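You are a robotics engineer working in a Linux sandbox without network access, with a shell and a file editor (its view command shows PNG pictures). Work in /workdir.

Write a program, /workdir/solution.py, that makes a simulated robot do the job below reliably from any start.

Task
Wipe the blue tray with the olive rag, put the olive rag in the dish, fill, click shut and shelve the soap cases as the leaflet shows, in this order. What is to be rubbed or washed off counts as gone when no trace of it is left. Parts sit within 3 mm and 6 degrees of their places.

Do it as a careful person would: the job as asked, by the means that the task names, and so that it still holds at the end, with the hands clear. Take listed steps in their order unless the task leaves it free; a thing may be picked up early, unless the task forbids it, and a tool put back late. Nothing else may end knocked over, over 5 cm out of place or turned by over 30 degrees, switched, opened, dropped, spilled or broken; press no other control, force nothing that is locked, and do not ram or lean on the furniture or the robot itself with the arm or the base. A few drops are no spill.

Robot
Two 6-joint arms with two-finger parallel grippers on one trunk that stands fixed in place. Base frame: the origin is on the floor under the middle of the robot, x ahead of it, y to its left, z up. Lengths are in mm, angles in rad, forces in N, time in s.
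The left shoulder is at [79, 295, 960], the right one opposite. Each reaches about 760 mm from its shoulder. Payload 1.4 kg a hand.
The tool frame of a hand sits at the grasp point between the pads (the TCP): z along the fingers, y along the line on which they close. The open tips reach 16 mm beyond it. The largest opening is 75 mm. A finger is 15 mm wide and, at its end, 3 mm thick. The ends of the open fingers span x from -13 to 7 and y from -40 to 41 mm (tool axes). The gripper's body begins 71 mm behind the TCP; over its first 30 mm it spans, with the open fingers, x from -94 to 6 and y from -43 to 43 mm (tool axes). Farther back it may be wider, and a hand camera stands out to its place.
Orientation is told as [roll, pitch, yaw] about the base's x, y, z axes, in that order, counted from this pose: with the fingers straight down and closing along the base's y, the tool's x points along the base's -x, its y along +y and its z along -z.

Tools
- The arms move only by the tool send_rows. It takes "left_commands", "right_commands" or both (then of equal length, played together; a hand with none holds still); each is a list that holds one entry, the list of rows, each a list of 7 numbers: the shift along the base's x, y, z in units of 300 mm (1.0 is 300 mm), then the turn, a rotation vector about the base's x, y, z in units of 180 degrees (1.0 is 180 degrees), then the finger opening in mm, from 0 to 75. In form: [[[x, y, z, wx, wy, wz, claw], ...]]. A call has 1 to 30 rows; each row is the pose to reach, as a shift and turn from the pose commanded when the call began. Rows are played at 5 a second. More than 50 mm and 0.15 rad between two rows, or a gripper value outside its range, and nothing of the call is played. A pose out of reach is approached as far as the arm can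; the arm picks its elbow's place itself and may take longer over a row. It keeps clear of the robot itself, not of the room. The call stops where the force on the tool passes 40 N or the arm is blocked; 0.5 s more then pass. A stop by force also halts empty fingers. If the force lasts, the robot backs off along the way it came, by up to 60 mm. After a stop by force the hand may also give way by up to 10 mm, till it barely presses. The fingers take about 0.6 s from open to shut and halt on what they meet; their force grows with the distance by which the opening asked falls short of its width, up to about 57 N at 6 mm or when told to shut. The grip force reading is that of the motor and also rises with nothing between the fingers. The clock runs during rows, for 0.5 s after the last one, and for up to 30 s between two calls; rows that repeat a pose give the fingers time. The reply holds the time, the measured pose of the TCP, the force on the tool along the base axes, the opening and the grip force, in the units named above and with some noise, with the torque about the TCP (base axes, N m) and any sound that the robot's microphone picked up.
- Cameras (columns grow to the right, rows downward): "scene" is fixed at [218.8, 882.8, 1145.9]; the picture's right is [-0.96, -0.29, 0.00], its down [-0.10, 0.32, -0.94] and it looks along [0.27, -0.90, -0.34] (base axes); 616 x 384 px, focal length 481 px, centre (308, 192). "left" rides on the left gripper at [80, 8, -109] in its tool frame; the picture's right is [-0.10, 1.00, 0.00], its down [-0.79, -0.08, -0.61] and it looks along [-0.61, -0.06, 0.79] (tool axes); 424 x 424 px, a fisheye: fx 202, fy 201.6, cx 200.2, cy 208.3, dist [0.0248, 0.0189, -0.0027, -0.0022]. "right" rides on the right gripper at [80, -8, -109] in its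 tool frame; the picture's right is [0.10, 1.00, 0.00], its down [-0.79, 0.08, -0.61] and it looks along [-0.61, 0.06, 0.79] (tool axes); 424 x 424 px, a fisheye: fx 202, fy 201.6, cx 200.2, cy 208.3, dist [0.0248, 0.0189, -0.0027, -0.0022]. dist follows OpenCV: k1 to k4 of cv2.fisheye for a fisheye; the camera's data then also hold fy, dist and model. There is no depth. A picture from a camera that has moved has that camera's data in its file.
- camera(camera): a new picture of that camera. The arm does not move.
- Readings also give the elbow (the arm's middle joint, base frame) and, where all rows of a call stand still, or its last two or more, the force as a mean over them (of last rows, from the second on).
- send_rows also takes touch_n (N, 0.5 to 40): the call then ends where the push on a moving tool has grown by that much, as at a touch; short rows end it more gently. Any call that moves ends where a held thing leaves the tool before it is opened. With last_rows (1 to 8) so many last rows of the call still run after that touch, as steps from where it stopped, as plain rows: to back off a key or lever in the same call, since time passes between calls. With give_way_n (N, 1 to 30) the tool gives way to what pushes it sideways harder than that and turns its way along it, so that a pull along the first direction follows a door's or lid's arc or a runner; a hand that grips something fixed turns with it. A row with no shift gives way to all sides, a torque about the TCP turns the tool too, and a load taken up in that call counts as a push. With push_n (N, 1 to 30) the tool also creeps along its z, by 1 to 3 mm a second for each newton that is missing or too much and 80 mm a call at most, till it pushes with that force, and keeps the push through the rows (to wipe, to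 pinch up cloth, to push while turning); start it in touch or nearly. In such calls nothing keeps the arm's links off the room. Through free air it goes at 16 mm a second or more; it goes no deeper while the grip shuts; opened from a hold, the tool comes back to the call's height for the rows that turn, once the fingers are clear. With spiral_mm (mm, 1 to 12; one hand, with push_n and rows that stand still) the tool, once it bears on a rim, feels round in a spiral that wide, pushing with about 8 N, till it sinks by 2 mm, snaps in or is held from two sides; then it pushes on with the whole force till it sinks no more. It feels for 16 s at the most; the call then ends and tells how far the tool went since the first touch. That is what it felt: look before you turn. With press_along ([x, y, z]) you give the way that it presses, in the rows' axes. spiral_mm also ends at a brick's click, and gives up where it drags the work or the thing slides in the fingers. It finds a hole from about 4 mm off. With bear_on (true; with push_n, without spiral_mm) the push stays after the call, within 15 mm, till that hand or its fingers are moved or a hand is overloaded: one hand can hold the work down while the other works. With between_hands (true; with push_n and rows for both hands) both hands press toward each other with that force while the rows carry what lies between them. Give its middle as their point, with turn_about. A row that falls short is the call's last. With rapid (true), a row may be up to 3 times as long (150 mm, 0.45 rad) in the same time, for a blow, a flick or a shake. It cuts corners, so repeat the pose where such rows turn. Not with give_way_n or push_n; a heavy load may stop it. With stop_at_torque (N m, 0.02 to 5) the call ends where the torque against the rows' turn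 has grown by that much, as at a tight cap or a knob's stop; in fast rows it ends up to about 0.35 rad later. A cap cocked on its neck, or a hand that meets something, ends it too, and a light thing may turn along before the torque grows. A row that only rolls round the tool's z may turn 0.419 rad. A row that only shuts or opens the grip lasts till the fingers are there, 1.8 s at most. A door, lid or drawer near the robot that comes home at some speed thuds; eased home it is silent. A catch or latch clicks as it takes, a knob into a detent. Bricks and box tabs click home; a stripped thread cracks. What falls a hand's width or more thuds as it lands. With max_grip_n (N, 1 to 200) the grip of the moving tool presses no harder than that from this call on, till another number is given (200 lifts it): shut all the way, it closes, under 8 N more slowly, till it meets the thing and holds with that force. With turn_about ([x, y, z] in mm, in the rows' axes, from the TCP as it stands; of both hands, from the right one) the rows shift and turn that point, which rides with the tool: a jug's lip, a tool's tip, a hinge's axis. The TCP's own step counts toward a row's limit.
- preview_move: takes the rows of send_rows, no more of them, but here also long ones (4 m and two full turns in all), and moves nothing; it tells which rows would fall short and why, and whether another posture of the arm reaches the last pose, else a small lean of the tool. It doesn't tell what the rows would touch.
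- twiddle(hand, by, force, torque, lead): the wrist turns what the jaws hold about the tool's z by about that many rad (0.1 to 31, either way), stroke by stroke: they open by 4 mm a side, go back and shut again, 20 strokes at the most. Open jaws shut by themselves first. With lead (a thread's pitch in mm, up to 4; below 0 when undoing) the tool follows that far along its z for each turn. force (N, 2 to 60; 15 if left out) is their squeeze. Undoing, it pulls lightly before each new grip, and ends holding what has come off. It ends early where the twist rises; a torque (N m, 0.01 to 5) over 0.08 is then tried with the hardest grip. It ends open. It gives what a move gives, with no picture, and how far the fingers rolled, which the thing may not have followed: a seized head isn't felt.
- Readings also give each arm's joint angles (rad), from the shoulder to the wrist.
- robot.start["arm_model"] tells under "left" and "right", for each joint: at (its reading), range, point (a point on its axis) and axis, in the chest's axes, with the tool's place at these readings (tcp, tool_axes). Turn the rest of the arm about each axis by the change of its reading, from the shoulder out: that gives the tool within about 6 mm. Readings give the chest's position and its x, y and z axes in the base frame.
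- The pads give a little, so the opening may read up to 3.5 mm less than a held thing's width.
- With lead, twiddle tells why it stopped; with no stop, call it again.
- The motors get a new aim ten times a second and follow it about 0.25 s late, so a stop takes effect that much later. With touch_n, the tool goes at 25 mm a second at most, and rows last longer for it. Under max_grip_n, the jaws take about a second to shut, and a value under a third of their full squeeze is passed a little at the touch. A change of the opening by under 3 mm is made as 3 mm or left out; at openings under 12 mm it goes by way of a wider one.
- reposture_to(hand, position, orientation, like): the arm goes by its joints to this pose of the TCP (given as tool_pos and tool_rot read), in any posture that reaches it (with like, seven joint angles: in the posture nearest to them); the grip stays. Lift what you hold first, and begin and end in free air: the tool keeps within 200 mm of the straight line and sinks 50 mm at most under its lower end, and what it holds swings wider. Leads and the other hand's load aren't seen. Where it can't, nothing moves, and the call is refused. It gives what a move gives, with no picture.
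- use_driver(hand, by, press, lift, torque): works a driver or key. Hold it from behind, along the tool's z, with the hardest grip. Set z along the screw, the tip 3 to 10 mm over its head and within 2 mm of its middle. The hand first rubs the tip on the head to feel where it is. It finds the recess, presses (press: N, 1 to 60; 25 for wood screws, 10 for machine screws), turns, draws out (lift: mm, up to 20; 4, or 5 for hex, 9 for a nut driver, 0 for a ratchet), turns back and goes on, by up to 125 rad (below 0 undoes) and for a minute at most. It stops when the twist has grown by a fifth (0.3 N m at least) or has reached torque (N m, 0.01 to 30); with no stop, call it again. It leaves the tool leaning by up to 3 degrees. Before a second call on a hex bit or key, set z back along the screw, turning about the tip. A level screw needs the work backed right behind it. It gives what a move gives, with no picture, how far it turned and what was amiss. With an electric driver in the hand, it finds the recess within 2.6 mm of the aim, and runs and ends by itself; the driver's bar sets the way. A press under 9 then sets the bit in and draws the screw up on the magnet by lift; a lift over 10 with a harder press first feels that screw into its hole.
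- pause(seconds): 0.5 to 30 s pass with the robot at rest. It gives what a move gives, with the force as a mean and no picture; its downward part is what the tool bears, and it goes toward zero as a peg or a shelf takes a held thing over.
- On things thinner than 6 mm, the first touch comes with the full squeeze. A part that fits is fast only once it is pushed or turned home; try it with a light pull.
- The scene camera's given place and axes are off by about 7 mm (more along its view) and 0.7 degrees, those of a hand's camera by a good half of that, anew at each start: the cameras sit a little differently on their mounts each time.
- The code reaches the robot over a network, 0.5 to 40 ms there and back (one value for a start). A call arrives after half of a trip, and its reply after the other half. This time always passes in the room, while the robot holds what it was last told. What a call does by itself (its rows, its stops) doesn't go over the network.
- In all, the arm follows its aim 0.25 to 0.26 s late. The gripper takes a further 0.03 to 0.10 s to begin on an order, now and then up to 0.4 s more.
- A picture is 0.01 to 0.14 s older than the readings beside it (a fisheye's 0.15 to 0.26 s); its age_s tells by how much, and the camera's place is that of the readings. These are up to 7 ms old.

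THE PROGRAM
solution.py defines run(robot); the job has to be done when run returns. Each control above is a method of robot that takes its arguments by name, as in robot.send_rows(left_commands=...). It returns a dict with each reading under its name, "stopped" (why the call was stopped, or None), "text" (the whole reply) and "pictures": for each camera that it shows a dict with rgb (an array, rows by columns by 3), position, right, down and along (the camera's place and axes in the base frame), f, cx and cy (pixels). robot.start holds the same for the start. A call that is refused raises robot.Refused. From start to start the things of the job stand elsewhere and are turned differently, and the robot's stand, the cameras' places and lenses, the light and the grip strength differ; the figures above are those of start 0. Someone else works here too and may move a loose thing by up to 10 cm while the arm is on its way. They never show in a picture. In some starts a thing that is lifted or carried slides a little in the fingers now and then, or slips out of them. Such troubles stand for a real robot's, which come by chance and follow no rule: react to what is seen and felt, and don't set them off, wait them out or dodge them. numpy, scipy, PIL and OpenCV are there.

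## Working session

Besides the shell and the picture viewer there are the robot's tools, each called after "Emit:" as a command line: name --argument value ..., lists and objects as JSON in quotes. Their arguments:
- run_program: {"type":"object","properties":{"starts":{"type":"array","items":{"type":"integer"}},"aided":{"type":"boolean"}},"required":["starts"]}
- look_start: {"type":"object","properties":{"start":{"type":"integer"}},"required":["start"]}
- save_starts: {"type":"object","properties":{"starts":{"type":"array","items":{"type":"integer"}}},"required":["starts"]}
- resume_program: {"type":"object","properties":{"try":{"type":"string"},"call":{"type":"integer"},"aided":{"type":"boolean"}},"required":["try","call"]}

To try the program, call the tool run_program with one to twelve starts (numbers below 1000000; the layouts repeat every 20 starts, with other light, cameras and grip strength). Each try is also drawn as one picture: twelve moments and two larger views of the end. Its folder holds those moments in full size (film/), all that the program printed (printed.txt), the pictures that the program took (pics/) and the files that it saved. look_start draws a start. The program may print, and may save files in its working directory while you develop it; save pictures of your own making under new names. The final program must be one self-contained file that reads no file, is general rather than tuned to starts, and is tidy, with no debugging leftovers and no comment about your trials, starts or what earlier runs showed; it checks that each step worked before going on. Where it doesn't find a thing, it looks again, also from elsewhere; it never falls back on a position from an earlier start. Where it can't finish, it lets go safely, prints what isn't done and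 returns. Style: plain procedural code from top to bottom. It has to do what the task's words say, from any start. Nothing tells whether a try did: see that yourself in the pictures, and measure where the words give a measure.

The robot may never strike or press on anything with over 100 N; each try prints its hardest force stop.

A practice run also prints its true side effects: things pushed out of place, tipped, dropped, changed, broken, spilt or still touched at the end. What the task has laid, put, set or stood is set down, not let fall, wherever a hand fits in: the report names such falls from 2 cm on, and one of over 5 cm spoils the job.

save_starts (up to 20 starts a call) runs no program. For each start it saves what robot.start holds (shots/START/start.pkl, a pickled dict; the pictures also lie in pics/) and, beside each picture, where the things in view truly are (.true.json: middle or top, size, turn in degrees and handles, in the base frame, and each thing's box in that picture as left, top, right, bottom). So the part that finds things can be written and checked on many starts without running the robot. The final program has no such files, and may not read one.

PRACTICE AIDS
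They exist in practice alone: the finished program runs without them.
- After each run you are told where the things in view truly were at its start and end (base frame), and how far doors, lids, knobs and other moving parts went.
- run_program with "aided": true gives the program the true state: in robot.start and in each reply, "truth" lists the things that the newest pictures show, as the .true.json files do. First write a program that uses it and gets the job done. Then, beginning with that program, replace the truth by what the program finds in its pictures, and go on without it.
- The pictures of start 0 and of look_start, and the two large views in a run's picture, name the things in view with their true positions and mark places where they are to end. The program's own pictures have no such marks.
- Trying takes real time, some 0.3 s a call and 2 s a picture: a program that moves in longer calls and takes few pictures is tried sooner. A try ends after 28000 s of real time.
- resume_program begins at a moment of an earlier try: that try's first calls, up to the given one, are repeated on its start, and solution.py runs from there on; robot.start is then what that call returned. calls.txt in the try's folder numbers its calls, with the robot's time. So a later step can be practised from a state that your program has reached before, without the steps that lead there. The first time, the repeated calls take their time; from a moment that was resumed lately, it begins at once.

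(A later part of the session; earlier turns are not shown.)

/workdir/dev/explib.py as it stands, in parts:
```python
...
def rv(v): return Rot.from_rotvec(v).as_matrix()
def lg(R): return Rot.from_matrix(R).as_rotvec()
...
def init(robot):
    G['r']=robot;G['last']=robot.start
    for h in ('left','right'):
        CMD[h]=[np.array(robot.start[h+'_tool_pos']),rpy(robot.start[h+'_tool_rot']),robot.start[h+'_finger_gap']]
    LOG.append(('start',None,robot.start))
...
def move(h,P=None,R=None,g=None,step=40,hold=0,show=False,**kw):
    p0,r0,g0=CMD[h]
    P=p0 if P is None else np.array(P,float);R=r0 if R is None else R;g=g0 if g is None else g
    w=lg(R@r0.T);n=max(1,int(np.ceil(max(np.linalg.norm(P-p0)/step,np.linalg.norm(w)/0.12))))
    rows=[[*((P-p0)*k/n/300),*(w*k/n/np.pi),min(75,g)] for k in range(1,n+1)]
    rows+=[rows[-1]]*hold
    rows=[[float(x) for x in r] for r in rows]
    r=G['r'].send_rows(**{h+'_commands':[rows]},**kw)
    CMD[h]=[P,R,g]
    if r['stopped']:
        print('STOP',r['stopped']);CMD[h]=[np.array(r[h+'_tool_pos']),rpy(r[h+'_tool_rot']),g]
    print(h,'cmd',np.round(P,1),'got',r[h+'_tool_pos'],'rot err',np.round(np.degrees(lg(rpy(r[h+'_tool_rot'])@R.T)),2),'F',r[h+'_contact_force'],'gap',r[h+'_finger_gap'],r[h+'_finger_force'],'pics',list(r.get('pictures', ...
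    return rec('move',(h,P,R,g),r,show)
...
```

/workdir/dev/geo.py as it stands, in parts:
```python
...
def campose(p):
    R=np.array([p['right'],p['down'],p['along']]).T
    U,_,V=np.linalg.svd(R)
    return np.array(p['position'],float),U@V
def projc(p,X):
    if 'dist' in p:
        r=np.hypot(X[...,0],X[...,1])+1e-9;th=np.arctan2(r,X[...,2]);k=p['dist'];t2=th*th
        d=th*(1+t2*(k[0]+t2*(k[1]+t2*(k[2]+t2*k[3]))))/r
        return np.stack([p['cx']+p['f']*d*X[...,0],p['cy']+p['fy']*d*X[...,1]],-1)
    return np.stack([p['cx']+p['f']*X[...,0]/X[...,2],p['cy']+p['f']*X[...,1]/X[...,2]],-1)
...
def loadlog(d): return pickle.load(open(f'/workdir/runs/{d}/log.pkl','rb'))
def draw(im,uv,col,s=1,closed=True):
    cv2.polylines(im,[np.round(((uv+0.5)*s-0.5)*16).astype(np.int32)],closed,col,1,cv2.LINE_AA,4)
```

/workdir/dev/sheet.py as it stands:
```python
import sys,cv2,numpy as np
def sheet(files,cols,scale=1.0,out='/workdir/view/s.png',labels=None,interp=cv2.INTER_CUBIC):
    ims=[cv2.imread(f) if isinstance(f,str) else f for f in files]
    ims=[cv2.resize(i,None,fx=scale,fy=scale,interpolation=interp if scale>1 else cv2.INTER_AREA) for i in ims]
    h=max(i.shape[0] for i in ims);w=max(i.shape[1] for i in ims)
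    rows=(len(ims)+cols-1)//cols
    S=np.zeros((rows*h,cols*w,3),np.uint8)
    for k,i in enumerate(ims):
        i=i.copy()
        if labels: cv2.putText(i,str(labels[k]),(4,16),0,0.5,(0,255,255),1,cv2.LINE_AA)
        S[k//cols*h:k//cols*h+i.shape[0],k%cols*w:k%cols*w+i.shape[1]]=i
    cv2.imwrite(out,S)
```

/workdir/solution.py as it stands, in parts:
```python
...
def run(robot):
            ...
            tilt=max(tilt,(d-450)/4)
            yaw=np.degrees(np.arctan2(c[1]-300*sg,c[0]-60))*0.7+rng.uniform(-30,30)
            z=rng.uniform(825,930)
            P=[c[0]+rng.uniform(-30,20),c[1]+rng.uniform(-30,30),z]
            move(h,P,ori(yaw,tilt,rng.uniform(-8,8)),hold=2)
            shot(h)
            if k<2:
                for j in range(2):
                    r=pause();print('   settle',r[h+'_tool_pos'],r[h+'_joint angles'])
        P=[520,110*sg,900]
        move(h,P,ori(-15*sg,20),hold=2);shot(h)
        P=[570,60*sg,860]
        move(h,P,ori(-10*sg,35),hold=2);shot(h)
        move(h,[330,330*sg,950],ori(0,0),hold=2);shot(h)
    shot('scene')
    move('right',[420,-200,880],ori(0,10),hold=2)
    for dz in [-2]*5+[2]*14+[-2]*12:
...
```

Emit:
run_program --starts '[1,2,5,6,8,13]' --aided true

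```text
start 1: the program ran to its end; ended at 116 s after 118 calls; force stops 0; side effects: none; picture: runs/004_start1/film.png
truly, at the start (base frame, mm): olive rag middle [423.0, 409.0, 745.0], its own corners [[486.0, 488.0, 742.0], [485.0, 340.0, 745.0], [452.0, 333.0, 741.0], [473.0, 476.0, 756.0]], 54% lying open; blue tray middle [454.0, 15.0, 748.0], turned -78.0 degrees; dish top [633.0, 404.0, 744.0], turned -101.0 degrees; white guest soap middle [558.0, -254.0, 750.0], turned -71.0 degrees; pink tray middle [460.0, 157.0, 748.0], turned -95.0 degrees; yellow guest soap middle [634.0, -328.0, 750.0], turned -116.0 degrees; green tray middle [398.0, 266.0, 748.0], turned -93.0 degrees; purple guest soap middle [679.0, -237.0, 750.0], turned -55.0 degrees; patterned lid middle [452.0, -78.0, 752.0], turned -79.0 degrees; patterned lid middle [411.0, -197.0, 752.0], turned -100.0 degrees; patterned lid middle [483.0, -357.0, 752.0], turned -99.0 degrees; enamel dish middle [633.0, 404.0, 754.0], turned -101.0 degrees
truly, at the end (base frame, mm): olive rag middle [423.0, 409.0, 745.0], its own corners [[486.0, 488.0, 742.0], [485.0, 340.0, 745.0], [452.0, 333.0, 741.0], [473.0, 476.0, 756.0]], 54% lying open; blue tray middle [454.0, 15.0, 748.0], turned -78.0 degrees; dish top [633.0, 404.0, 744.0], turned -101.0 degrees; white guest soap middle [558.0, -254.0, 750.0], turned -71.0 degrees; pink tray middle [460.0, 157.0, 748.0], turned -95.0 degrees; yellow guest soap middle [634.0, -328.0, 750.0], turned -116.0 degrees; green tray middle [398.0, 266.0, 748.0], turned -93.0 degrees; purple guest soap middle [679.0, -237.0, 750.0], turned -55.0 degrees; patterned lid middle [452.0, -78.0, 752.0], turned -79.0 degrees; patterned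 lid middle [411.0, -197.0, 752.0], turned -100.0 degrees; patterned lid middle [483.0, -357.0, 752.0], turned -99.0 degrees; enamel dish middle [633.0, 404.0, 754.0], turned -101.0 degrees
d [ 420. -200.  886.] got [417.7, -200.3, 880.8] rot err [0.17 0.89 0.03] F [-0.5, 0.1, -0.8] gap 75.0 0.1 pics [] t 103.0
right cmd [ 420. -200.  888.] got [417.0, -200.6, 881.8] rot err [0.17 1.06 0.03] F [0.2, -0.5, -1.7] gap 75.0 0.1 pics [] t 103.8
right cmd [ 420. -200.  890.] got [417.0, -200.4, 883.4] rot err [0.17 1.06 0.03] F [0.8, 1.5, -0.4] gap 75.0 0.0 pics [] t 104.5
right cmd [ 420. -200.  892.] got [417.3, -200.2, 884.9] rot err [0.17 1.18 0.03] F [0.0, -0.2, -1.2] gap 75.0 0.1 pics [] t 105.2
right cmd [ 420. -200.  894.] got [416.8, -200.3, 886.3] rot err [0.11 1.18 0.02] F [0.9, -0.6, -1.0] gap 75.0 0.0 pics [] t 105.9
right cmd [ 420. -200.  896.] got [416.9, -200.3, 889.2] rot err [0.17 1.06 0.03] F [0.7, 0.5, -1.5] gap 75.0 0.1 pics [] t 106.6
right cmd [ 420. -200.  898.] got [416.4, -200.3, 891.8] rot err [0.11 1.29 0.02] F [-0.8, 0.3, -1.5] gap 75.0 0.0 pics [] t 107.3
right cmd [ 420. -200.  896.] got [416.5, -200.2, 891.8] rot err [0.11 1.29 0.02] F [0.9, -0.9, -0.3] gap 75.0 0.1 pics [] t 108.1
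right cmd [ 420. -200.  894.] got [418.4, -199.7, 891.7] rot err [0.28 0.78 0.05] F [1.9, -0.2, -0.3] gap 75.0 0.1 pics [] t 108.8
right cmd [ 420. -200.  892.] got [419.0, -199.5, 891.4] rot err [ 0.28  0.6  -0.07] F [0.3, -0.4, -0.1] gap 75.0 0.0 pics [] t 109.5
right cmd [ 420. -200.  890.] got [419.6, -199.4, 890.3] rot err [ 0.28  0.37 -0.07] F [1.7, 0.1, 1.8] gap 75.0 0.1 pics [] t 110.2
right cmd [ 420. -200.  888.] got [420.6, -199.4, 889.7] rot err [ 0.4   0.2  -0.05] F [2.2, 0.0, 0.8] gap 75.0 0.0 pics [] t 110.9
right cmd [ 420. -200.  886.] got [420.6, -199.6, 888.1] rot err [ 0.4   0.2  -0.05] F [-1.4, -1.4, 0.9] gap 75.0 0.0 pics [] t 111.7
right cmd [ 420. -200.  884.] got [420.1, -199.1, 886.4] rot err [ 0.4   0.09 -0.05] F [0.7, 0.4, 0.2] gap 75.0 0.0 pics [] t 112.4
right cmd [ 420. -200.  882.] got [421.2, -198.5, 886.0] rot err [ 0.51 -0.2  -0.02] F [1.1, -0.3, 0.4] gap 75.0 0.0 pics [] t 113.1
right cmd [ 420. -200.  880.] got [420.3, -199.0, 883.9] rot err [ 0.51 -0.08 -0.02] F [0.6, 0.4, 0.2] gap 75.0 0.1 pics [] t 113.8
right cmd [ 420. -200.  878.] got [421.3, -199.0, 882.9] rot err [ 0.62 -0.31 -0.  ] F [-1.3, -0.1, 0.9] gap 75.0 0.0 pics [] t 114.5
right cmd [ 420. -200.  876.] got [420.8, -198.9, 880.5] rot err [ 0.51 -0.31 -0.02] F [-1.4, -1.7, -0.3] gap 75.0 0.0 pics [] t 115.3
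right cmd [ 420. -200.  874.] got [421.9, -198.6, 879.5] rot err [ 0.62 -0.37 -0.  ] F [0.0, -0.9, 1.1] gap 75.0 0.0 pics [] t 116.0

start 2: the program ran to its end; ended at 115 s after 118 calls; force stops 0; side effects: none; picture: runs/004_start2/film.png
truly, at the start (base frame, mm): olive rag middle [440.0, 357.0, 745.0], its own corners [[508.0, 432.0, 742.0], [497.0, 285.0, 745.0], [464.0, 280.0, 741.0], [493.0, 422.0, 756.0]], 54% lying open; blue tray middle [415.0, -54.0, 748.0], turned -85.0 degrees; dish top [642.0, 324.0, 744.0], turned -75.0 degrees; white guest soap middle [512.0, -326.0, 750.0], turned -62.0 degrees; pink tray middle [432.0, 107.0, 748.0], turned -103.0 degrees; yellow guest soap middle [603.0, -386.0, 750.0], turned -119.0 degrees; green tray middle [394.0, 195.0, 748.0], turned -94.0 degrees; purple guest soap middle [712.0, -242.0, 750.0], turned -111.0 degrees; patterned lid middle [536.0, -226.0, 752.0], turned -107.0 degrees; patterned lid middle [412.0, -191.0, 752.0], turned -102.0 degrees; patterned lid middle [401.0, -355.0, 752.0], turned -110.0 degrees
truly, at the end (base frame, mm): olive rag middle [440.0, 357.0, 745.0], its own corners [[508.0, 432.0, 742.0], [497.0, 285.0, 745.0], [464.0, 280.0, 741.0], [493.0, 422.0, 756.0]], 54% lying open; blue tray middle [415.0, -54.0, 748.0], turned -85.0 degrees; dish top [642.0, 324.0, 744.0], turned -75.0 degrees; white guest soap middle [512.0, -326.0, 750.0], turned -62.0 degrees; pink tray middle [432.0, 107.0, 748.0], turned -103.0 degrees; yellow guest soap middle [603.0, -386.0, 750.0], turned -119.0 degrees; green tray middle [394.0, 195.0, 748.0], turned -94.0 degrees; purple guest soap middle [712.0, -242.0, 750.0], turned -111.0 degrees; patterned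 lid middle [536.0, -226.0, 752.0], turned -107.0 degrees; patterned lid middle [412.0, -191.0, 752.0], turned -102.0 degrees; patterned lid middle [401.0, -355.0, 752.0], turned -110.0 degrees; enamel dish middle [642.0, 324.0, 754.0], turned -75.0 degrees
01.5
right cmd [ 420. -200.  886.] got [418.9, -200.2, 882.5] rot err [0.28 0.43 0.34] F [-0.9, -0.1, -0.5] gap 75.0 0.1 pics [] t 102.2
right cmd [ 420. -200.  888.] got [418.4, -201.0, 883.9] rot err [0.28 0.6  0.28] F [-1.5, 0.0, -0.2] gap 75.0 0.0 pics [] t 102.9
right cmd [ 420. -200.  890.] got [418.7, -200.2, 885.6] rot err [0.28 0.49 0.34] F [0.3, -0.5, -1.6] gap 75.0 0.2 pics [] t 103.7
right cmd [ 420. -200.  892.] got [418.1, -200.2, 886.4] rot err [0.17 0.72 0.32] F [0.0, -0.8, -1.6] gap 75.0 0.0 pics [] t 104.4
right cmd [ 420. -200.  894.] got [417.9, -200.5, 887.1] rot err [0.22 0.89 0.32] F [-0.5, 0.0, -1.2] gap 75.0 0.1 pics [] t 105.1
right cmd [ 420. -200.  896.] got [417.8, -200.4, 888.9] rot err [0.22 1.01 0.32] F [0.5, 0.0, -1.4] gap 75.0 0.1 pics [] t 105.8
right cmd [ 420. -200.  898.] got [417.9, -200.5, 890.3] rot err [0.11 1.   0.31] F [-0.8, 0.6, -1.1] gap 75.0 0.0 pics [] t 106.5
right cmd [ 420. -200.  896.] got [417.9, -200.4, 890.1] rot err [0.11 1.   0.31] F [0.4, 0.3, -0.4] gap 75.0 0.0 pics [] t 107.2
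right cmd [ 420. -200.  894.] got [418.9, -200.3, 890.2] rot err [0.22 0.78 0.32] F [1.9, 0.2, 0.3] gap 75.0 0.0 pics [] t 108.0
right cmd [ 420. -200.  892.] got [420.4, -200.5, 890.0] rot err [0.28 0.49 0.28] F [2.1, 0.7, -0.3] gap 75.0 0.0 pics [] t 108.7
right cmd [ 420. -200.  890.] got [420.2, -200.0, 888.4] rot err [0.28 0.43 0.28] F [1.1, 0.3, -0.2] gap 75.0 0.0 pics [] t 109.4
right cmd [ 420. -200.  888.] got [421.0, -199.8, 888.0] rot err [0.39 0.2  0.24] F [2.0, -0.4, 0.0] gap 75.0 0.0 pics [] t 110.1
right cmd [ 420. -200.  886.] got [421.9, -200.1, 887.0] rot err [ 0.4  -0.03  0.3 ] F [0.7, 0.1, 0.4] gap 75.0 0.0 pics [] t 110.8
right cmd [ 420. -200.  884.] got [421.0, -200.1, 884.6] rot err [ 0.4  -0.03  0.3 ] F [1.4, -0.1, 1.1] gap 75.0 0.1 pics [] t 111.6
right cmd [ 420. -200.  882.] got [422.5, -199.5, 884.0] rot err [ 0.51 -0.31  0.26] F [0.0, 0.0, 0.7] gap 75.0 0.1 pics [] t 112.3
right cmd [ 420. -200.  880.] got [422.2, -199.4, 883.2] rot err [ 0.51 -0.31  0.26] F [-0.1, -0.6, 0.5] gap 75.0 0.1 pics [] t 113.0
right cmd [ 420. -200.  878.] got [422.6, -199.2, 882.2] rot err [ 0.51 -0.54  0.26] F [-0.1, -0.3, 0.5] gap 75.0 0.0 pics [] t 113.7
right cmd [ 420. -200.  876.] got [421.7, -199.5, 880.0] rot err [ 0.51 -0.43  0.26] F [0.2, 0.3, 1.0] gap 75.0 0.0 pics [] t 114.4
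right cmd [ 420. -200.  874.] got [422.5, -199.2, 879.2] rot err [ 0.56 -0.6   0.27] F [0.3, 0.4, 0.2] gap 75.0 0.0 pics [] t 115.2

start 5: the program ran to its end; ended at 116 s after 118 calls; force stops 0; side effects: none; picture: runs/004_start5/film.png
truly, at the start (base frame, mm): olive rag middle [471.0, 307.0, 745.0], its own corners [[546.0, 374.0, 742.0], [521.0, 228.0, 745.0], [487.0, 227.0, 741.0], [531.0, 365.0, 756.0]], 54% lying open; blue tray middle [468.0, -78.0, 748.0], turned -127.0 degrees; dish top [689.0, 274.0, 744.0], turned -109.0 degrees; white guest soap middle [509.0, -308.0, 750.0], turned -93.0 degrees; pink tray middle [474.0, 30.0, 748.0], turned -87.0 degrees; yellow guest soap middle [582.0, -417.0, 750.0], turned -119.0 degrees; green tray middle [429.0, 175.0, 748.0], turned -69.0 degrees; purple guest soap middle [677.0, -375.0, 750.0], turned -67.0 degrees; patterned lid middle [394.0, -182.0, 752.0], turned -116.0 degrees; patterned lid middle [483.0, -399.0, 752.0], turned -91.0 degrees; patterned lid middle [474.0, -480.0, 752.0], turned -98.0 degrees
truly, at the end (base frame, mm): olive rag middle [471.0, 307.0, 745.0], its own corners [[546.0, 374.0, 742.0], [521.0, 228.0, 745.0], [487.0, 227.0, 741.0], [531.0, 365.0, 756.0]], 54% lying open; blue tray middle [468.0, -78.0, 748.0], turned -127.0 degrees; dish top [689.0, 274.0, 744.0], turned -109.0 degrees; white guest soap middle [509.0, -308.0, 750.0], turned -93.0 degrees; pink tray middle [474.0, 30.0, 748.0], turned -87.0 degrees; yellow guest soap middle [582.0, -417.0, 750.0], turned -119.0 degrees; green tray middle [429.0, 175.0, 748.0], turned -69.0 degrees; purple guest soap middle [677.0, -375.0, 750.0], turned -67.0 degrees; patterned lid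 middle [394.0, -182.0, 752.0], turned -116.0 degrees; patterned lid middle [483.0, -399.0, 752.0], turned -91.0 degrees; patterned lid middle [474.0, -480.0, 752.0], turned -98.0 degrees; leaflet middle [827.0, -126.0, 873.0], turned -93.0 degrees; enamel dish middle [689.0, 274.0, 754.0], turned -109.0 degrees
-200.  886.] got [418.6, -200.5, 882.8] rot err [0.11 0.6  0.13] F [-1.3, -0.5, -0.7] gap 74.9 0.1 pics [] t 103.0
right cmd [ 420. -200.  888.] got [418.1, -200.1, 883.5] rot err [0.11 0.72 0.13] F [0.2, -0.6, -1.5] gap 74.9 0.1 pics [] t 103.8
right cmd [ 420. -200.  890.] got [417.5, -200.4, 884.5] rot err [-0.    0.89  0.11] F [0.0, -0.3, -0.1] gap 74.9 0.0 pics [] t 104.5
right cmd [ 420. -200.  892.] got [416.9, -200.8, 885.3] rot err [-0.    1.12  0.11] F [0.9, -0.7, -1.8] gap 74.9 0.1 pics [] t 105.2
right cmd [ 420. -200.  894.] got [417.3, -200.3, 887.5] rot err [-0.    1.    0.11] F [-0.1, 0.5, -1.1] gap 74.9 0.1 pics [] t 106.0
right cmd [ 420. -200.  896.] got [417.7, -200.0, 889.7] rot err [-0.    1.    0.11] F [1.3, -0.3, -1.2] gap 74.9 0.0 pics [] t 106.7
right cmd [ 420. -200.  898.] got [417.2, -200.4, 891.6] rot err [-0.    1.12  0.11] F [0.6, -0.5, -0.8] gap 74.9 0.0 pics [] t 107.4
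right cmd [ 420. -200.  896.] got [417.3, -200.6, 891.5] rot err [-0.    1.12  0.11] F [0.1, -0.7, -1.6] gap 74.9 0.1 pics [] t 108.1
right cmd [ 420. -200.  894.] got [418.2, -200.6, 891.3] rot err [-0.    0.89  0.11] F [-0.1, -0.6, -0.5] gap 74.9 0.1 pics [] t 108.9
right cmd [ 420. -200.  892.] got [419.9, -199.8, 891.2] rot err [0.11 0.49 0.13] F [1.1, -0.3, 0.0] gap 74.9 0.0 pics [] t 109.6
right cmd [ 420. -200.  890.] got [420.0, -200.0, 890.0] rot err [0.23 0.32 0.15] F [0.8, 0.3, 0.7] gap 74.9 0.1 pics [] t 110.3
right cmd [ 420. -200.  888.] got [420.8, -199.6, 889.0] rot err [0.17 0.09 0.14] F [1.1, -0.4, 0.3] gap 74.9 0.2 pics [] t 111.0
right cmd [ 420. -200.  886.] got [420.3, -199.8, 887.3] rot err [0.17 0.09 0.14] F [1.1, 0.2, 0.2] gap 74.9 0.0 pics [] t 111.8
right cmd [ 420. -200.  884.] got [420.9, -199.6, 886.9] rot err [ 0.28 -0.08  0.16] F [0.1, 0.1, 0.2] gap 74.9 0.1 pics [] t 112.5
right cmd [ 420. -200.  882.] got [421.3, -199.8, 885.1] rot err [ 0.28 -0.08  0.05] F [0.2, -0.7, 0.3] gap 74.9 0.0 pics [] t 113.2
right cmd [ 420. -200.  880.] got [421.0, -199.7, 883.5] rot err [ 0.28 -0.2   0.05] F [0.5, 0.5, -0.4] gap 74.9 0.1 pics [] t 113.9
right cmd [ 420. -200.  878.] got [421.6, -199.4, 882.2] rot err [ 0.39 -0.43  0.07] F [0.2, -0.1, -0.2] gap 74.9 0.0 pics [] t 114.7
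right cmd [ 420. -200.  876.] got [421.4, -199.7, 880.5] rot err [ 0.39 -0.43  0.07] F [1.6, -0.3, 1.0] gap 74.9 0.0 pics [] t 115.4
right cmd [ 420. -200.  874.] got [421.9, -199.5, 879.2] rot err [ 0.39 -0.49  0.07] F [1.8, 0.1, 2.0] gap 74.9 0.0 pics [] t 116.1

start 6: the program ran to its end; ended at 118 s after 118 calls; force stops 0; side effects: none; picture: runs/004_start6/film.png
truly, at the start (base frame, mm): olive rag middle [482.0, 317.0, 745.0], its own corners [[556.0, 386.0, 742.0], [533.0, 240.0, 745.0], [499.0, 238.0, 741.0], [541.0, 376.0, 756.0]], 54% lying open; blue tray middle [472.0, -85.0, 748.0], turned -65.0 degrees; dish top [643.0, 232.0, 744.0], turned -89.0 degrees; white guest soap middle [599.0, -428.0, 750.0], turned -98.0 degrees; pink tray middle [444.0, 50.0, 748.0], turned -72.0 degrees; yellow guest soap middle [490.0, -388.0, 750.0], turned -140.0 degrees; green tray middle [451.0, 187.0, 748.0], turned -80.0 degrees; purple guest soap middle [673.0, -324.0, 750.0], turned -81.0 degrees; patterned lid middle [460.0, -188.0, 752.0], turned -74.0 degrees; patterned lid middle [427.0, -283.0, 752.0], turned -93.0 degrees; patterned lid middle [372.0, -376.0, 752.0], turned -86.0 degrees
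truly, at the end (base frame, mm): olive rag middle [482.0, 317.0, 745.0], its own corners [[556.0, 386.0, 742.0], [533.0, 240.0, 745.0], [499.0, 238.0, 741.0], [541.0, 376.0, 756.0]], 54% lying open; blue tray middle [472.0, -85.0, 748.0], turned -65.0 degrees; dish top [643.0, 232.0, 744.0], turned -89.0 degrees; white guest soap middle [599.0, -428.0, 750.0], turned -98.0 degrees; pink tray middle [444.0, 50.0, 748.0], turned -72.0 degrees; yellow guest soap middle [490.0, -388.0, 750.0], turned -140.0 degrees; green tray middle [390.0, 141.0, 748.0], turned -80.0 degrees; purple guest soap middle [673.0, -324.0, 750.0], turned -81.0 degrees; patterned lid middle [460.0, -188.0, 752.0], turned -74.0 degrees; patterned lid middle [427.0, -283.0, 752.0], turned -93.0 degrees; patterned lid middle [372.0, -376.0, 752.0], turned -86.0 degrees; enamel dish middle [643.0, 232.0, 754.0], turned -89.0 degrees
[ 420. -200.  886.] got [418.7, -200.7, 882.4] rot err [0.23 0.32 0.1 ] F [-1.2, -1.0, -1.0] gap 75.1 0.1 pics [] t 104.9
right cmd [ 420. -200.  888.] got [418.1, -200.4, 883.7] rot err [0.06 0.49 0.12] F [-1.3, -0.6, -1.5] gap 75.1 0.0 pics [] t 105.7
right cmd [ 420. -200.  890.] got [418.0, -199.8, 884.9] rot err [0.06 0.6  0.12] F [-1.1, -0.6, -0.9] gap 75.1 0.0 pics [] t 106.4
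right cmd [ 420. -200.  892.] got [417.3, -200.3, 886.0] rot err [0.11 0.78 0.13] F [-0.2, 0.0, -1.1] gap 75.1 0.0 pics [] t 107.2
right cmd [ 420. -200.  894.] got [417.9, -200.3, 887.9] rot err [0.11 0.78 0.13] F [-0.5, 0.6, -0.9] gap 75.1 0.1 pics [] t 107.9
right cmd [ 420. -200.  896.] got [418.6, -200.1, 889.8] rot err [-0.    0.78  0.11] F [-0.3, 0.0, -0.4] gap 75.1 0.0 pics [] t 108.7
right cmd [ 420. -200.  898.] got [417.6, -200.1, 890.1] rot err [-0.    1.    0.11] F [0.3, -0.1, -1.3] gap 75.1 0.1 pics [] t 109.4
right cmd [ 420. -200.  896.] got [417.7, -200.3, 890.0] rot err [-0.    1.    0.11] F [0.8, -0.6, -1.4] gap 75.1 0.0 pics [] t 110.1
right cmd [ 420. -200.  894.] got [418.0, -200.0, 890.0] rot err [-0.    0.89  0.11] F [1.7, 0.8, 0.5] gap 75.1 0.0 pics [] t 110.9
right cmd [ 420. -200.  892.] got [419.2, -199.6, 890.0] rot err [0.11 0.6  0.08] F [1.5, -1.2, -0.4] gap 75.1 0.0 pics [] t 111.6
right cmd [ 420. -200.  890.] got [420.0, -199.3, 888.9] rot err [0.17 0.43 0.14] F [1.7, 0.2, 0.9] gap 75.1 0.0 pics [] t 112.4
right cmd [ 420. -200.  888.] got [420.4, -199.5, 887.6] rot err [0.17 0.32 0.14] F [0.4, -0.7, 0.3] gap 75.1 0.1 pics [] t 113.1
right cmd [ 420. -200.  886.] got [421.3, -199.6, 886.6] rot err [0.28 0.03 0.16] F [0.5, -0.4, 0.4] gap 75.1 0.0 pics [] t 113.9
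right cmd [ 420. -200.  884.] got [421.1, -199.4, 885.1] rot err [ 0.28 -0.08  0.16] F [1.0, 0.3, 0.4] gap 75.1 0.2 pics [] t 114.6
right cmd [ 420. -200.  882.] got [421.4, -199.6, 883.9] rot err [ 0.28 -0.2   0.05] F [0.1, 0.7, 0.1] gap 75.1 0.0 pics [] t 115.4
right cmd [ 420. -200.  880.] got [420.7, -199.8, 882.7] rot err [ 0.28 -0.2   0.05] F [-0.7, 0.1, 0.7] gap 75.1 0.1 pics [] t 116.1
right cmd [ 420. -200.  878.] got [420.9, -199.4, 881.5] rot err [ 0.28 -0.31  0.05] F [-0.2, 0.6, -0.2] gap 75.1 0.1 pics [] t 116.8
right cmd [ 420. -200.  876.] got [420.9, -199.5, 879.9] rot err [ 0.39 -0.43  0.07] F [-1.4, 0.1, 0.6] gap 75.1 0.2 pics [] t 117.6
right cmd [ 420. -200.  874.] got [420.6, -199.2, 878.6] rot err [ 0.4  -0.43  0.19] F [-0.5, -0.6, 1.3] gap 75.1 0.1 pics [] t 118.3

start 8: the program ran to its end; ended at 119 s after 118 calls; force stops 0; side effects: none; picture: runs/004_start8/film.png
truly, at the start (base frame, mm): olive rag middle [425.0, 389.0, 745.0], its own corners [[488.0, 467.0, 742.0], [485.0, 319.0, 745.0], [453.0, 313.0, 741.0], [474.0, 455.0, 756.0]], 54% lying open; blue tray middle [452.0, 34.0, 748.0], turned -87.0 degrees; dish top [655.0, 377.0, 744.0], turned -116.0 degrees; white guest soap middle [543.0, -240.0, 750.0], turned -83.0 degrees; pink tray middle [393.0, 115.0, 748.0], turned -72.0 degrees; yellow guest soap middle [505.0, -384.0, 750.0], turned -94.0 degrees; green tray middle [471.0, 252.0, 748.0], turned -121.0 degrees; purple guest soap middle [679.0, -258.0, 750.0], turned -86.0 degrees; patterned lid middle [393.0, -58.0, 752.0], turned -82.0 degrees; patterned lid middle [419.0, -159.0, 752.0], turned -103.0 degrees; patterned lid middle [409.0, -269.0, 752.0], turned -102.0 degrees
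truly, at the end (base frame, mm): olive rag middle [425.0, 389.0, 745.0], its own corners [[488.0, 467.0, 742.0], [485.0, 319.0, 745.0], [453.0, 313.0, 741.0], [474.0, 455.0, 756.0]], 54% lying open; blue tray middle [452.0, 34.0, 748.0], turned -87.0 degrees; dish top [655.0, 377.0, 744.0], turned -116.0 degrees; white guest soap middle [543.0, -240.0, 750.0], turned -83.0 degrees; pink tray middle [393.0, 115.0, 748.0], turned -72.0 degrees; yellow guest soap middle [505.0, -384.0, 750.0], turned -94.0 degrees; green tray middle [471.0, 252.0, 748.0], turned -121.0 degrees; purple guest soap middle [679.0, -258.0, 750.0], turned -86.0 degrees; patterned lid middle [393.0, -58.0, 752.0], turned -82.0 degrees; patterned lid middle [419.0, -159.0, 752.0], turned -103.0 degrees; patterned lid middle [409.0, -269.0, 752.0], turned -102.0 degrees; enamel dish middle [655.0, 377.0, 754.0], turned -116.0 degrees
. -200.  886.] got [417.2, -200.5, 880.2] rot err [0.17 1.12 0.03] F [0.1, 0.0, -0.7] gap 74.9 0.0 pics [] t 106.2
right cmd [ 420. -200.  888.] got [418.3, -200.3, 882.6] rot err [0.28 1.   0.05] F [-0.4, -0.2, -0.9] gap 74.9 0.0 pics [] t 106.9
right cmd [ 420. -200.  890.] got [417.5, -200.5, 883.3] rot err [0.17 1.18 0.03] F [-0.8, -0.6, -1.4] gap 74.9 0.1 pics [] t 107.7
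right cmd [ 420. -200.  892.] got [417.9, -200.5, 885.2] rot err [0.17 1.18 0.03] F [-0.5, -0.1, -1.5] gap 74.9 0.0 pics [] t 108.4
right cmd [ 420. -200.  894.] got [417.5, -200.6, 887.3] rot err [ 0.17  1.29 -0.09] F [0.2, 0.5, -2.0] gap 74.9 0.0 pics [] t 109.1
right cmd [ 420. -200.  896.] got [418.1, -200.3, 889.1] rot err [ 0.23  1.18 -0.08] F [0.1, 0.8, -1.8] gap 74.9 0.0 pics [] t 109.9
right cmd [ 420. -200.  898.] got [417.6, -200.3, 891.1] rot err [0.23 1.18 0.04] F [0.0, -0.7, -1.1] gap 74.9 0.1 pics [] t 110.6
right cmd [ 420. -200.  896.] got [417.8, -200.5, 891.0] rot err [ 0.23  1.18 -0.08] F [1.4, 1.0, -0.8] gap 74.9 0.2 pics [] t 111.3
right cmd [ 420. -200.  894.] got [418.6, -200.2, 891.0] rot err [ 0.28  1.   -0.07] F [1.2, 0.7, -0.6] gap 74.9 0.1 pics [] t 112.1
right cmd [ 420. -200.  892.] got [420.3, -199.6, 890.6] rot err [ 0.4   0.6  -0.05] F [0.4, -0.3, 0.8] gap 74.9 0.1 pics [] t 112.8
right cmd [ 420. -200.  890.] got [420.8, -200.0, 890.1] rot err [ 0.4   0.37 -0.05] F [2.1, 0.4, 1.1] gap 74.9 0.0 pics [] t 113.5
right cmd [ 420. -200.  888.] got [421.0, -199.8, 889.0] rot err [ 0.4   0.37 -0.05] F [2.5, 0.4, 0.8] gap 74.9 0.0 pics [] t 114.3
right cmd [ 420. -200.  886.] got [420.6, -199.8, 886.5] rot err [ 0.4   0.32 -0.05] F [1.8, 0.7, -0.1] gap 74.9 0.0 pics [] t 115.0
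right cmd [ 420. -200.  884.] got [420.9, -199.6, 885.4] rot err [ 0.51  0.09 -0.03] F [2.3, 0.9, 1.0] gap 74.9 0.0 pics [] t 115.7
right cmd [ 420. -200.  882.] got [421.4, -199.6, 884.8] rot err [ 0.51  0.03 -0.03] F [1.2, 0.3, 0.4] gap 74.9 0.0 pics [] t 116.5
right cmd [ 420. -200.  880.] got [420.9, -199.5, 883.1] rot err [ 0.51  0.03 -0.03] F [-0.5, -0.2, 0.1] gap 74.9 0.0 pics [] t 117.2
right cmd [ 420. -200.  878.] got [421.9, -199.3, 882.0] rot err [ 0.62 -0.2  -0.  ] F [-0.5, -0.7, 0.7] gap 74.9 0.0 pics [] t 117.9
right cmd [ 420. -200.  876.] got [422.1, -199.7, 880.8] rot err [ 0.62 -0.31 -0.12] F [0.4, 0.2, 0.9] gap 74.9 0.0 pics [] t 118.7
right cmd [ 420. -200.  874.] got [421.8, -199.5, 879.3] rot err [ 0.62 -0.43 -0.  ] F [2.1, 1.5, 1.2] gap 74.9 0.1 pics [] t 119.4

start 13: the program ran to its end; ended at 117 s after 118 calls; force stops 0; side effects: none; picture: runs/004_start13/film.png
truly, at the start (base frame, mm): olive rag middle [438.0, 380.0, 745.0], its own corners [[506.0, 455.0, 742.0], [495.0, 307.0, 745.0], [462.0, 303.0, 741.0], [492.0, 444.0, 756.0]], 54% lying open; blue tray middle [456.0, -32.0, 748.0], turned -80.0 degrees; dish top [684.0, 363.0, 744.0], turned -68.0 degrees; white guest soap middle [522.0, -288.0, 750.0], turned -72.0 degrees; pink tray middle [484.0, 80.0, 748.0], turned -68.0 degrees; yellow guest soap middle [509.0, -416.0, 750.0], turned -131.0 degrees; green tray middle [378.0, 188.0, 748.0], turned -84.0 degrees; purple guest soap middle [614.0, -188.0, 750.0], turned -110.0 degrees; patterned lid middle [426.0, -116.0, 752.0], turned -97.0 degrees; patterned lid middle [406.0, -231.0, 752.0], turned -95.0 degrees; patterned lid middle [401.0, -320.0, 752.0], turned -97.0 degrees
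truly, at the end (base frame, mm): olive rag middle [438.0, 380.0, 745.0], its own corners [[506.0, 455.0, 742.0], [495.0, 307.0, 745.0], [462.0, 303.0, 741.0], [492.0, 444.0, 756.0]], 54% lying open; blue tray middle [456.0, -32.0, 748.0], turned -80.0 degrees; dish top [684.0, 363.0, 744.0], turned -68.0 degrees; white guest soap middle [522.0, -288.0, 750.0], turned -72.0 degrees; pink tray middle [484.0, 80.0, 748.0], turned -68.0 degrees; yellow guest soap middle [509.0, -416.0, 750.0], turned -131.0 degrees; green tray middle [378.0, 188.0, 748.0], turned -84.0 degrees; purple guest soap middle [614.0, -188.0, 750.0], turned -110.0 degrees; patterned lid middle [426.0, -116.0, 752.0], turned -97.0 degrees; patterned lid middle [406.0, -231.0, 752.0], turned -95.0 degrees; patterned lid middle [401.0, -320.0, 752.0], turned -97.0 degrees; enamel dish middle [684.0, 363.0, 754.0], turned -68.0 degrees
4.9 0.1 pics [] t 103.5
right cmd [ 420. -200.  886.] got [417.3, -200.9, 880.3] rot err [0.11 0.78 0.02] F [-1.4, -0.7, -1.4] gap 74.9 0.0 pics [] t 104.3
right cmd [ 420. -200.  888.] got [417.9, -200.2, 882.6] rot err [0.11 0.72 0.02] F [-0.5, -0.1, -1.5] gap 74.9 0.0 pics [] t 105.0
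right cmd [ 420. -200.  890.] got [417.9, -200.3, 884.1] rot err [0.11 0.78 0.02] F [0.4, -0.4, -0.7] gap 74.9 0.1 pics [] t 105.7
right cmd [ 420. -200.  892.] got [417.2, -200.2, 884.7] rot err [0.11 1.   0.02] F [-1.2, 0.4, -1.5] gap 74.9 0.1 pics [] t 106.5
right cmd [ 420. -200.  894.] got [418.2, -200.1, 886.9] rot err [0.11 0.89 0.02] F [-1.2, 0.0, -0.9] gap 74.9 0.0 pics [] t 107.2
right cmd [ 420. -200.  896.] got [418.7, -200.4, 888.2] rot err [0.11 0.89 0.02] F [0.5, 0.0, -0.9] gap 74.9 0.1 pics [] t 107.9
right cmd [ 420. -200.  898.] got [418.6, -200.2, 890.1] rot err [0. 1. 0.] F [-0.8, -0.1, -1.3] gap 74.9 0.0 pics [] t 108.7
right cmd [ 420. -200.  896.] got [418.5, -199.8, 890.1] rot err [0. 1. 0.] F [0.1, 0.5, 0.1] gap 74.9 0.0 pics [] t 109.4
right cmd [ 420. -200.  894.] got [419.2, -199.8, 890.2] rot err [0.11 0.89 0.02] F [2.2, -0.2, -0.2] gap 74.9 0.1 pics [] t 110.1
right cmd [ 420. -200.  892.] got [420.4, -199.0, 889.6] rot err [0.23 0.49 0.04] F [1.9, -0.3, -0.1] gap 74.9 0.1 pics [] t 110.8
right cmd [ 420. -200.  890.] got [420.0, -199.8, 887.9] rot err [0.23 0.49 0.04] F [2.6, 1.1, -0.5] gap 74.9 0.1 pics [] t 111.6
right cmd [ 420. -200.  888.] got [420.0, -199.4, 886.8] rot err [0.23 0.49 0.04] F [1.3, 0.4, 0.4] gap 74.9 0.0 pics [] t 112.3
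right cmd [ 420. -200.  886.] got [420.3, -199.1, 885.4] rot err [0.17 0.32 0.09] F [0.0, 0.2, 0.5] gap 74.9 0.0 pics [] t 113.0
right cmd [ 420. -200.  884.] got [420.8, -199.6, 884.1] rot err [0.28 0.09 0.05] F [2.2, 0.3, 0.8] gap 74.9 0.0 pics [] t 113.8
right cmd [ 420. -200.  882.] got [420.8, -200.1, 882.6] rot err [ 0.28  0.09 -0.01] F [-0.5, 0.3, 1.1] gap 74.9 0.0 pics [] t 114.5
right cmd [ 420. -200.  880.] got [420.1, -199.4, 881.3] rot err [0.28 0.09 0.05] F [1.4, 0.6, 0.3] gap 74.9 0.1 pics [] t 115.2
right cmd [ 420. -200.  878.] got [421.7, -199.0, 881.1] rot err [ 0.39 -0.31  0.07] F [1.0, -0.2, 1.0] gap 74.9 0.1 pics [] t 115.9
right cmd [ 420. -200.  876.] got [421.1, -199.6, 879.6] rot err [ 0.39 -0.31  0.07] F [-0.6, 0.9, 1.0] gap 74.9 0.1 pics [] t 116.7
right cmd [ 420. -200.  874.] got [421.3, -199.1, 877.9] rot err [ 0.39 -0.37  0.07] F [-0.2, 0.7, 0.6] gap 74.9 0.0 pics [] t 117.4
```

```bash
cd /workdir/dev; cat > vis.py <<'E'
from geo import *
FEAT={'blue':(-1,0,1),'pink':(1,-1,0),'green':(-1,1,0),'yellow':(.5,.5,-1),'purple':(.3,-1,.7),'white':(.33,.34,.33)}
def ring(a,b,r,z,n=7):
    t=np.linspace(0,np.pi/2,n);q=np.c_[a-r+r*np.cos(t),b-r+r*np.sin(t),np.full(n,z)]
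    return np.vstack([q,q[::-1]*[-1,1,1],q*[-1,-1,1],q[::-1]*[1,-1,1]])
def stack(a,b,r,prof): return np.vstack([ring(a-i,b-i,max(r-i,1),z) for i,z in prof])
def fillet(w,h,z,sg,n=5):
    return [(w*(1-np.cos(t)),z-sg*h*(1-np.sin(t))) for t in np.linspace(0,np.pi/2,n)]
def shape(kind,s):
    if kind=='tray': return stack(s[0],s[1],s[2],fillet(s[3],s[4],0,-1,4)+[(0,s[5]),(s[6],s[7])])
    if kind=='lid': return stack(s[0],s[1],s[2],[(0,s[6])]+fillet(s[3],s[4],s[5],1))
    if kind=='soap': return stack(s[0],s[1],s[2],fillet(s[3],s[4],0,-1)+fillet(s[3],s[4],s[5],1))
    if kind=='emb':
        t=np.linspace(0,2*np.pi,32,endpoint=False);return np.c_[s[0]*np.cos(t),s[1]*np.sin(t),np.full(32,s[2])]
S0={'tray':[44,28,14,3,3,10,2,16],'lid':[44,28,14,7,7,24,0],'soap':[32,19,11,5,5,21],'emb':[19,13,24]}
def outline(p,Xc,step=2.5):
    m=Xc.mean(0);m/=np.linalg.norm(m);e1=np.cross(m,[0,1,0.1]);e1/=np.linalg.norm(e1);e2=np.cross(m,e1)
    w=np.maximum(Xc@m,1);h=cv2.convexHull((np.c_[Xc@e1/w,Xc@e2/w]*1000).astype(np.float32),returnPoints=False)[:,0]
    j=np.roll(h,-1);uv=projc(p,Xc)
    L=np.linalg.norm(uv[j]-uv[h],axis=1)+1e-9;c=np.r_[0,np.cumsum(L)]
    s=np.arange(0.5*step,c[-1],step);k=np.searchsorted(c,s)-1;t=((s-c[k])/L[k])[:,None]
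    a,b=h[k],j[k];X=Xc[a]*(1-t)+Xc[b]*t;u=projc(p,X);d=projc(p,X+0.01*(Xc[b]-Xc[a]))-u
    n=np.c_[d[:,1],-d[:,0]];n/=np.linalg.norm(n,axis=1)[:,None]+1e-12
    if np.mean(np.sum(n*(u-u.mean(0)),1))<0:n=-n
    return a,b,t,u,n
def prof(F,u,n,s):
    q=(u[:,None]+n[:,None]*s[None,:,None]).astype(np.float32)
    return cv2.remap(F,q[...,0],q[...,1],cv2.INTER_CUBIC,borderMode=cv2.BORDER_REPLICATE)
def edges(F,u,n,rng):
    s=np.arange(-rng-1.5,rng+1.51,0.5);t=np.c_[-n[:,1],n[:,0]]
    v=(prof(F,u,n,s)+prof(F,u+t,n,s)+prof(F,u-t,n,s))/3
    g=(v[:,:-4]+v[:,1:-3]-v[:,3:-1]-v[:,4:])/3;s=s[2:-2]
    k=np.argmax(g[:,1:-1]*np.exp(-0.5*(s[1:-1]/(rng*1.0))**2),1)+1;i=np.arange(len(u))
    for _ in range(3):
        k=np.clip(k+(g[i,k+1]>g[i,k])-1*(g[i,k-1]>g[i,k]),1,len(s)-2)
    a,b,c=g[i,k-1],g[i,k],g[i,k+1]
    ok=(b>=a)&(b>=c)
    return s[k]+0.25*(a-c)/np.minimum(a-2*b+c,-1e-6)*ok,b*ok
def free_mask(p):
    im=p['rgb'].astype(np.float32);mx=cv2.GaussianBlur(im.max(2),(0,0),0.8)
    lvl=np.median(mx[40:170,120:300])
    H,W=mx.shape;yy,xx=np.mgrid[:H,:W]
    dark=((mx<0.56*lvl)&(yy>172)).astype(np.uint8)
    n,lab=cv2.connectedComponents(dark)
    m=(lab==lab[390,200])&(lab>0)
    m|=(yy>285)&(abs(xx-205)<110)
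    m|=np.hypot(xx-p['cx'],yy-p['cy'])>222
    m[:2]=m[-2:]=m[:,:2]=m[:,-2:]=True
    return cv2.distanceTransform((~m).astype(np.uint8),cv2.DIST_L2,3)
E
cat > ba.py <<'E'
from vis import *
from sheet import sheet
import sys,glob
def bodies(T):
    B=[]
    for t in T:
        n=t['name']
        if 'tray' in n:k,f='tray',n.split()[0]
        elif 'soap' in n:k,f='soap',n.split()[0]
        elif 'lid' in n:k,f='lid','white'
        else:continue
        B.append(dict(kind=k,feat=f,x=np.array([t['centre'][0],t['centre'][1],np.radians(t['yaw']+90)])))
    return B
def world(V,x): return V@rv([0,0,x[2]]).T+[x[0],x[1],740]
def measure(p,pose,B,S,rng):
    c,R=pose;out=[];H=[]
    dist=[np.linalg.norm(np.r_[b['x'][:2],750]-c) for b in B]
    occ=np.zeros(p['rgb'].shape[:2],np.uint8)
    for i in np.argsort(dist):
        b=B[i]
        if dist[i]>450:continue
        for k,f in [(b['kind'],b['feat'])]+([('emb','yellow')] if b['kind']=='lid' else []):
            V=shape(k,S[k]);Xc=(world(V,b['x'])-c)@R
            if Xc.mean(0)[2]<0.4*dist[i]:continue
            a,bb,t,u,n=outline(p,Xc)
            if len(u)<8:continue
            d,g=edges(p['F'][f],u,n,rng)
            ui=np.clip(np.round(u).astype(int),0,423)
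            ok=(p['free'][ui[:,1],ui[:,0]]>3)&(g>(4 if f!='white' else 5))
            if k!='emb':
                ok&=cv2.dilate(occ,np.ones((5,5)))[ui[:,1],ui[:,0]]==0
                cv2.fillPoly(occ,[np.round(u).astype(np.int32)],1)
            if f=='white': ok&=(V[a,2]+V[bb,2])/2>9
            if ok.sum()>5: out.append(dict(i=i,k=k,f=f,a=a[ok],b=bb[ok],t=t[ok],u=(u+d[:,None]*n)[ok],n=n[ok],g=g[ok]))
    return out
def resid(p,pose,B,S,M,SV=None):
    c,R=pose;r=[]
    for m in M:
        V=SV[m['k']] if SV else shape(m['k'],S[m['k']]);X=V[m['a']]*(1-m['t'])+V[m['b']]*m['t']
        r.append(np.sum((projc(p,(world(X,B[m['i']]['x'])-c)@R)-m['u'])*m['n'],1))
    return np.concatenate(r)
def bump(pose,d): return pose[0]+d[:3],rv(d[3:])@pose[1]
def fitcam(p,B,S,pose,rngs=(14,12,10,6,4,3,2,2)):
    p0=campose(p)
    for rng in rngs:
        M=measure(p,pose,B,S,rng)
        if not M:return pose,M,9
        SV={k:shape(k,S[k]) for k in S}
        for it in range(3):
            r=resid(p,pose,B,S,M,SV);J=np.array([(resid(p,bump(pose,e),B,S,M,SV)-r)/e.sum() for e in np.diag([.1]*3+[1e-3]*3)]).T
            w=1/(1+(r/(0.25*rng))**2)/max(rng/2,1)**2;Pm=np.diag([1/10**2]*3+[1/0.06**2]*3)
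            e=np.r_[pose[0]-p0[0],lg(pose[1]@p0[1].T)]
            pose=bump(pose,-np.linalg.solve(J.T@(J*w[:,None])+Pm,J.T@(w*r)+Pm@e))
    return pose,M,np.median(abs(r))
def prep(p):
    im=p['rgb'].astype(np.float32);p['F']={k:im@np.float32(v) for k,v in FEAT.items()};p['free']=free_mask(p)
def overlay(p,pose,B,S,M,s=2):
    im=cv2.resize(p['rgb'][...,::-1],None,fx=s,fy=s,interpolation=cv2.INTER_CUBIC)
    for b in B:
        Xc=(world(shape(b['kind'],S[b['kind']]),b['x'])-pose[0])@pose[1]
        if Xc.mean(0)[2]>30:draw(im,outline(p,Xc)[3],(0,255,255),s)
    for m in M:
        for u in m['u']:cv2.circle(im,tuple(np.round((u+.5)*s-.5).astype(int)),1,(0,0,255),-1)
    return im
if __name__=='__main__':
    out={}
    for d in ['004_start1','004_start2','004_start5','004_start8','004_start13']:
        L=loadlog(d);B=bodies(L[0][2]['truth']);D=[];ims=[];last=L[0][2];corr={}
        for k,a,r in L:
            if k=='cam' and a!='scene':
                p=r['pictures'][a];prep(p);p0=campose(p)
                pose,M,e=fitcam(p,B,S0,p0)
                D.append(dict(h=a,p={x:p[x] for x in p if x not in('F','free')},pose=pose,q=last[a+'_joint angles'],P=last[a+'_tool_pos'],rot=last[a+'_tool_rot'],e=e,F=last[a+'_contact_force']))
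                if d=='004_start1':
                    print(a,(pose[0]-p0[0]),np.degrees(lg(pose[1]@p0[1].T)),len(M),round(e,2));ims.append(overlay(p,pose,B,S0,M))
            elif k!='cam':last=r
        if ims:sheet([ims[i] for i in (0,1,5,19,20,22)],3,0.75,'../view/a.png')
        out[d]=dict(B=B,D=D,model=L[0][2]['arm_model'])
        print(d,np.array([x['e'] for x in D]))
    pickle.dump(out,open('ba0.pkl','wb'))
E
time python3 ba.py; grep settle ../runs/004_start1/printed.txt -B1 | cut -c1-120 | head -8
```

```text
left [ 0.49 -0.75 -6.78] [ 2.02 -1.1   0.69] 7 0.46
left [-2.24 -3.76 -3.77] [ 2.02 -1.    0.49] 5 0.44
left [ 0.21 -4.99  0.57] [1.93 0.16 0.14] 3 0.4
left [-0.81 -0.63 -7.4 ] [ 1.89 -1.54  1.02] 7 0.56
left [ 1.75 -4.33 -1.04] [1.97 0.15 0.49] 5 0.24
left [-3.96 -4.19 -4.52] [ 1.71 -1.02  0.51] 5 0.36
left [ 0.7  -1.57 -6.17] [ 2.08 -1.1   0.82] 7 0.51
left [-0.94 -2.39 -4.56] [ 1.92 -0.99  0.15] 5 0.47
left [-4.49 -3.77 -5.83] [ 1.78 -1.02  0.91] 5 0.32
left [ 0.97 -3.55 -3.49] [ 2.24 -0.61  0.32] 7 0.36
left [ 0.51 -4.68 -2.53] [ 1.8  -0.23  0.53] 5 0.32
left [ -9.86 -11.69  -7.44] [ 3.61 -2.46  0.76] 3 0.37
left [ -9.59   1.8  -11.2 ] [ 1.35 -3.26  0.06] 7 0.47
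left [ 0.12 -4.27 -3.19] [ 2.13 -0.57  0.45] 5 0.43
left [-3.75 -5.16 -2.81] [ 1.98 -0.9   0.16] 3 0.39
left [-2.23 -2.44 -6.31] [ 2.11 -1.71  0.73] 7 0.49
left [ 2.06 -4.37 -1.58] [ 2.02 -0.04  0.21] 4 0.32
left [ 2.    0.48 10.4 ] [3.04 0.86 0.85] 3 0.21
left [-3.72 -5.75  1.15] [ 2.07 -0.09  0.1 ] 2 0.25
right [-7.01  3.64  0.91] [ 1.66 -3.89  1.93] 6 0.36
right [-10.23   1.57  -1.05] [-1.56 -3.05  1.53] 8 0.45
right [-12.1    1.08  -0.41] [-1.88 -3.24  1.57] 3 0.28
right [-10.12   0.84  -5.34] [ 0.68 -3.7   2.23] 9 0.49
right [-12.3    2.98  -3.37] [-0.11 -3.64  2.22] 9 0.46
right [-12.35   1.55  -1.21] [-1.96 -3.15  1.55] 10 0.31
right [-13.01   2.59  -5.2 ] [ 0.28 -3.78  1.98] 6 0.56
right [-10.81   2.97  -2.65] [-1.22 -3.21  1.84] 10 0.45
right [-10.65   0.76  -0.58] [-1.44 -2.74  1.85] 3 0.3
right [-9.46  1.79 -2.86] [ 0.1  -3.28  1.78] 10 0.44
right [-11.99   1.52  -2.52] [ 0.2  -3.4   2.26] 9 0.52
right [-11.23   1.71  -2.12] [-1.59 -3.    2.12] 9 0.4
right [-11.     3.46  -3.61] [ 0.21 -3.16  1.89] 7 0.46
right [-8.23 -2.46 -1.97] [-0.84 -3.29  2.04] 10 0.41
right [-10.6   -0.52   0.59] [-1.61 -2.86  1.97] 3 0.28
right [-7.2   0.68  5.88] [-0.88 -2.8   1.2 ] 4 0.37
right [-10.11   2.33  -1.31] [-0.09 -2.99  2.17] 8 0.47
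right [-8.54 -1.68 -2.62] [-0.06 -3.21  1.84] 5 0.36
right [-10.93   2.18  -2.64] [-0.75 -3.24  2.47] 5 0.3
004_start1 [0.46 0.44 0.4  0.56 0.24 0.36 0.51 0.47 0.32 0.36 0.32 0.37 0.47 0.43 0.39 0.49 0.32 0.21 0.25 0.36 0.45 0.28 0.49 0.46 0.31 0.56 0.45 0.3  0.44 0.52 0.4  0.46 0.41
 0.28 0.37 0.47 0.36 0.3 ]
004_start2 [0.44 0.49 0.35 0.28 0.31 0.35 0.43 0.31 0.37 0.5  0.41 0.36 0.41 0.38 0.45 0.27 0.17 9.   0.23 0.4  0.45 0.37 0.46 0.48 0.4  0.45 0.47 0.38 0.36 0.43 0.49 0.39 0.38
 0.23 0.45 0.49 0.25 0.44]
004_start5 [0.46 0.34 0.36 0.48 0.47 0.32 0.39 0.5  0.32 0.46 0.41 0.48 0.36 0.38 0.24 0.64 0.22 0.24 0.24 0.51 0.4  0.4  0.31 0.46 0.4  0.59 0.44 0.45 0.37 0.47 0.48 0.48 0.46
 0.55 0.38 0.42 0.33 0.35]
004_start8 [0.51 0.47 0.38 0.38 0.6  0.28 0.37 0.49 0.5  0.39 0.37 0.26 0.36 0.4  0.51 0.32 0.4  0.36 0.37 0.59 0.35 0.35 0.54 0.46 0.32 0.55 0.42 0.35 0.41 0.42 0.31 0.63 0.32
 0.34 0.47 0.3  0.35 0.34]
004_start13 [0.4  0.42 0.26 0.46 0.32 0.38 0.45 0.4  0.24 0.45 0.5  0.34 0.45 0.42 0.37 0.4  0.56 0.26 0.18 0.49 0.39 0.27 0.49 0.37 0.39 0.3  0.37 0.3  0.44 0.43 0.44 0.43 0.42
 0.38 0.55 0.37 0.19 0.38]
left cmd [429.5 -11.2 867.1] got [426.9, -8.8, 870.4] rot err [-0.05  0.14 -0.2 ] F [-2.1, 2.1, 0.5] gap 75.0 0.1 pics [
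   settle [426.9, -8.7, 870.4] [0.716, 0.628, 0.0, 1.45, 0.648, 1.73, 0.44]
   settle [426.9, -8.7, 870.4] [0.716, 0.628, 0.0, 1.45, 0.648, 1.73, 0.44]
left cmd [477.1 168.3 886.3] got [475.2, 167.8, 880.0] rot err [0.43 0.66 0.18] F [3.8, -0.8, -0.6] gap 75.0 0.1 pics []
   settle [475.3, 168.0, 879.8] [0.284, 0.532, 0.0, 1.545, 0.73, 1.555, 0.173]
   settle [475.3, 168.0, 879.8] [0.284, 0.532, 0.0, 1.545, 0.73, 1.555, 0.173]
--
right cmd [449.1  23.3 919.5] got [449.2, 23.3, 917.5] rot err [ 0.08  0.5  -0.17] F [3.1, 1.9, 0.7] gap 75.0 0.2 pics [
real	0m26.593s
user	0m25.042s
sys	0m0.834s
```

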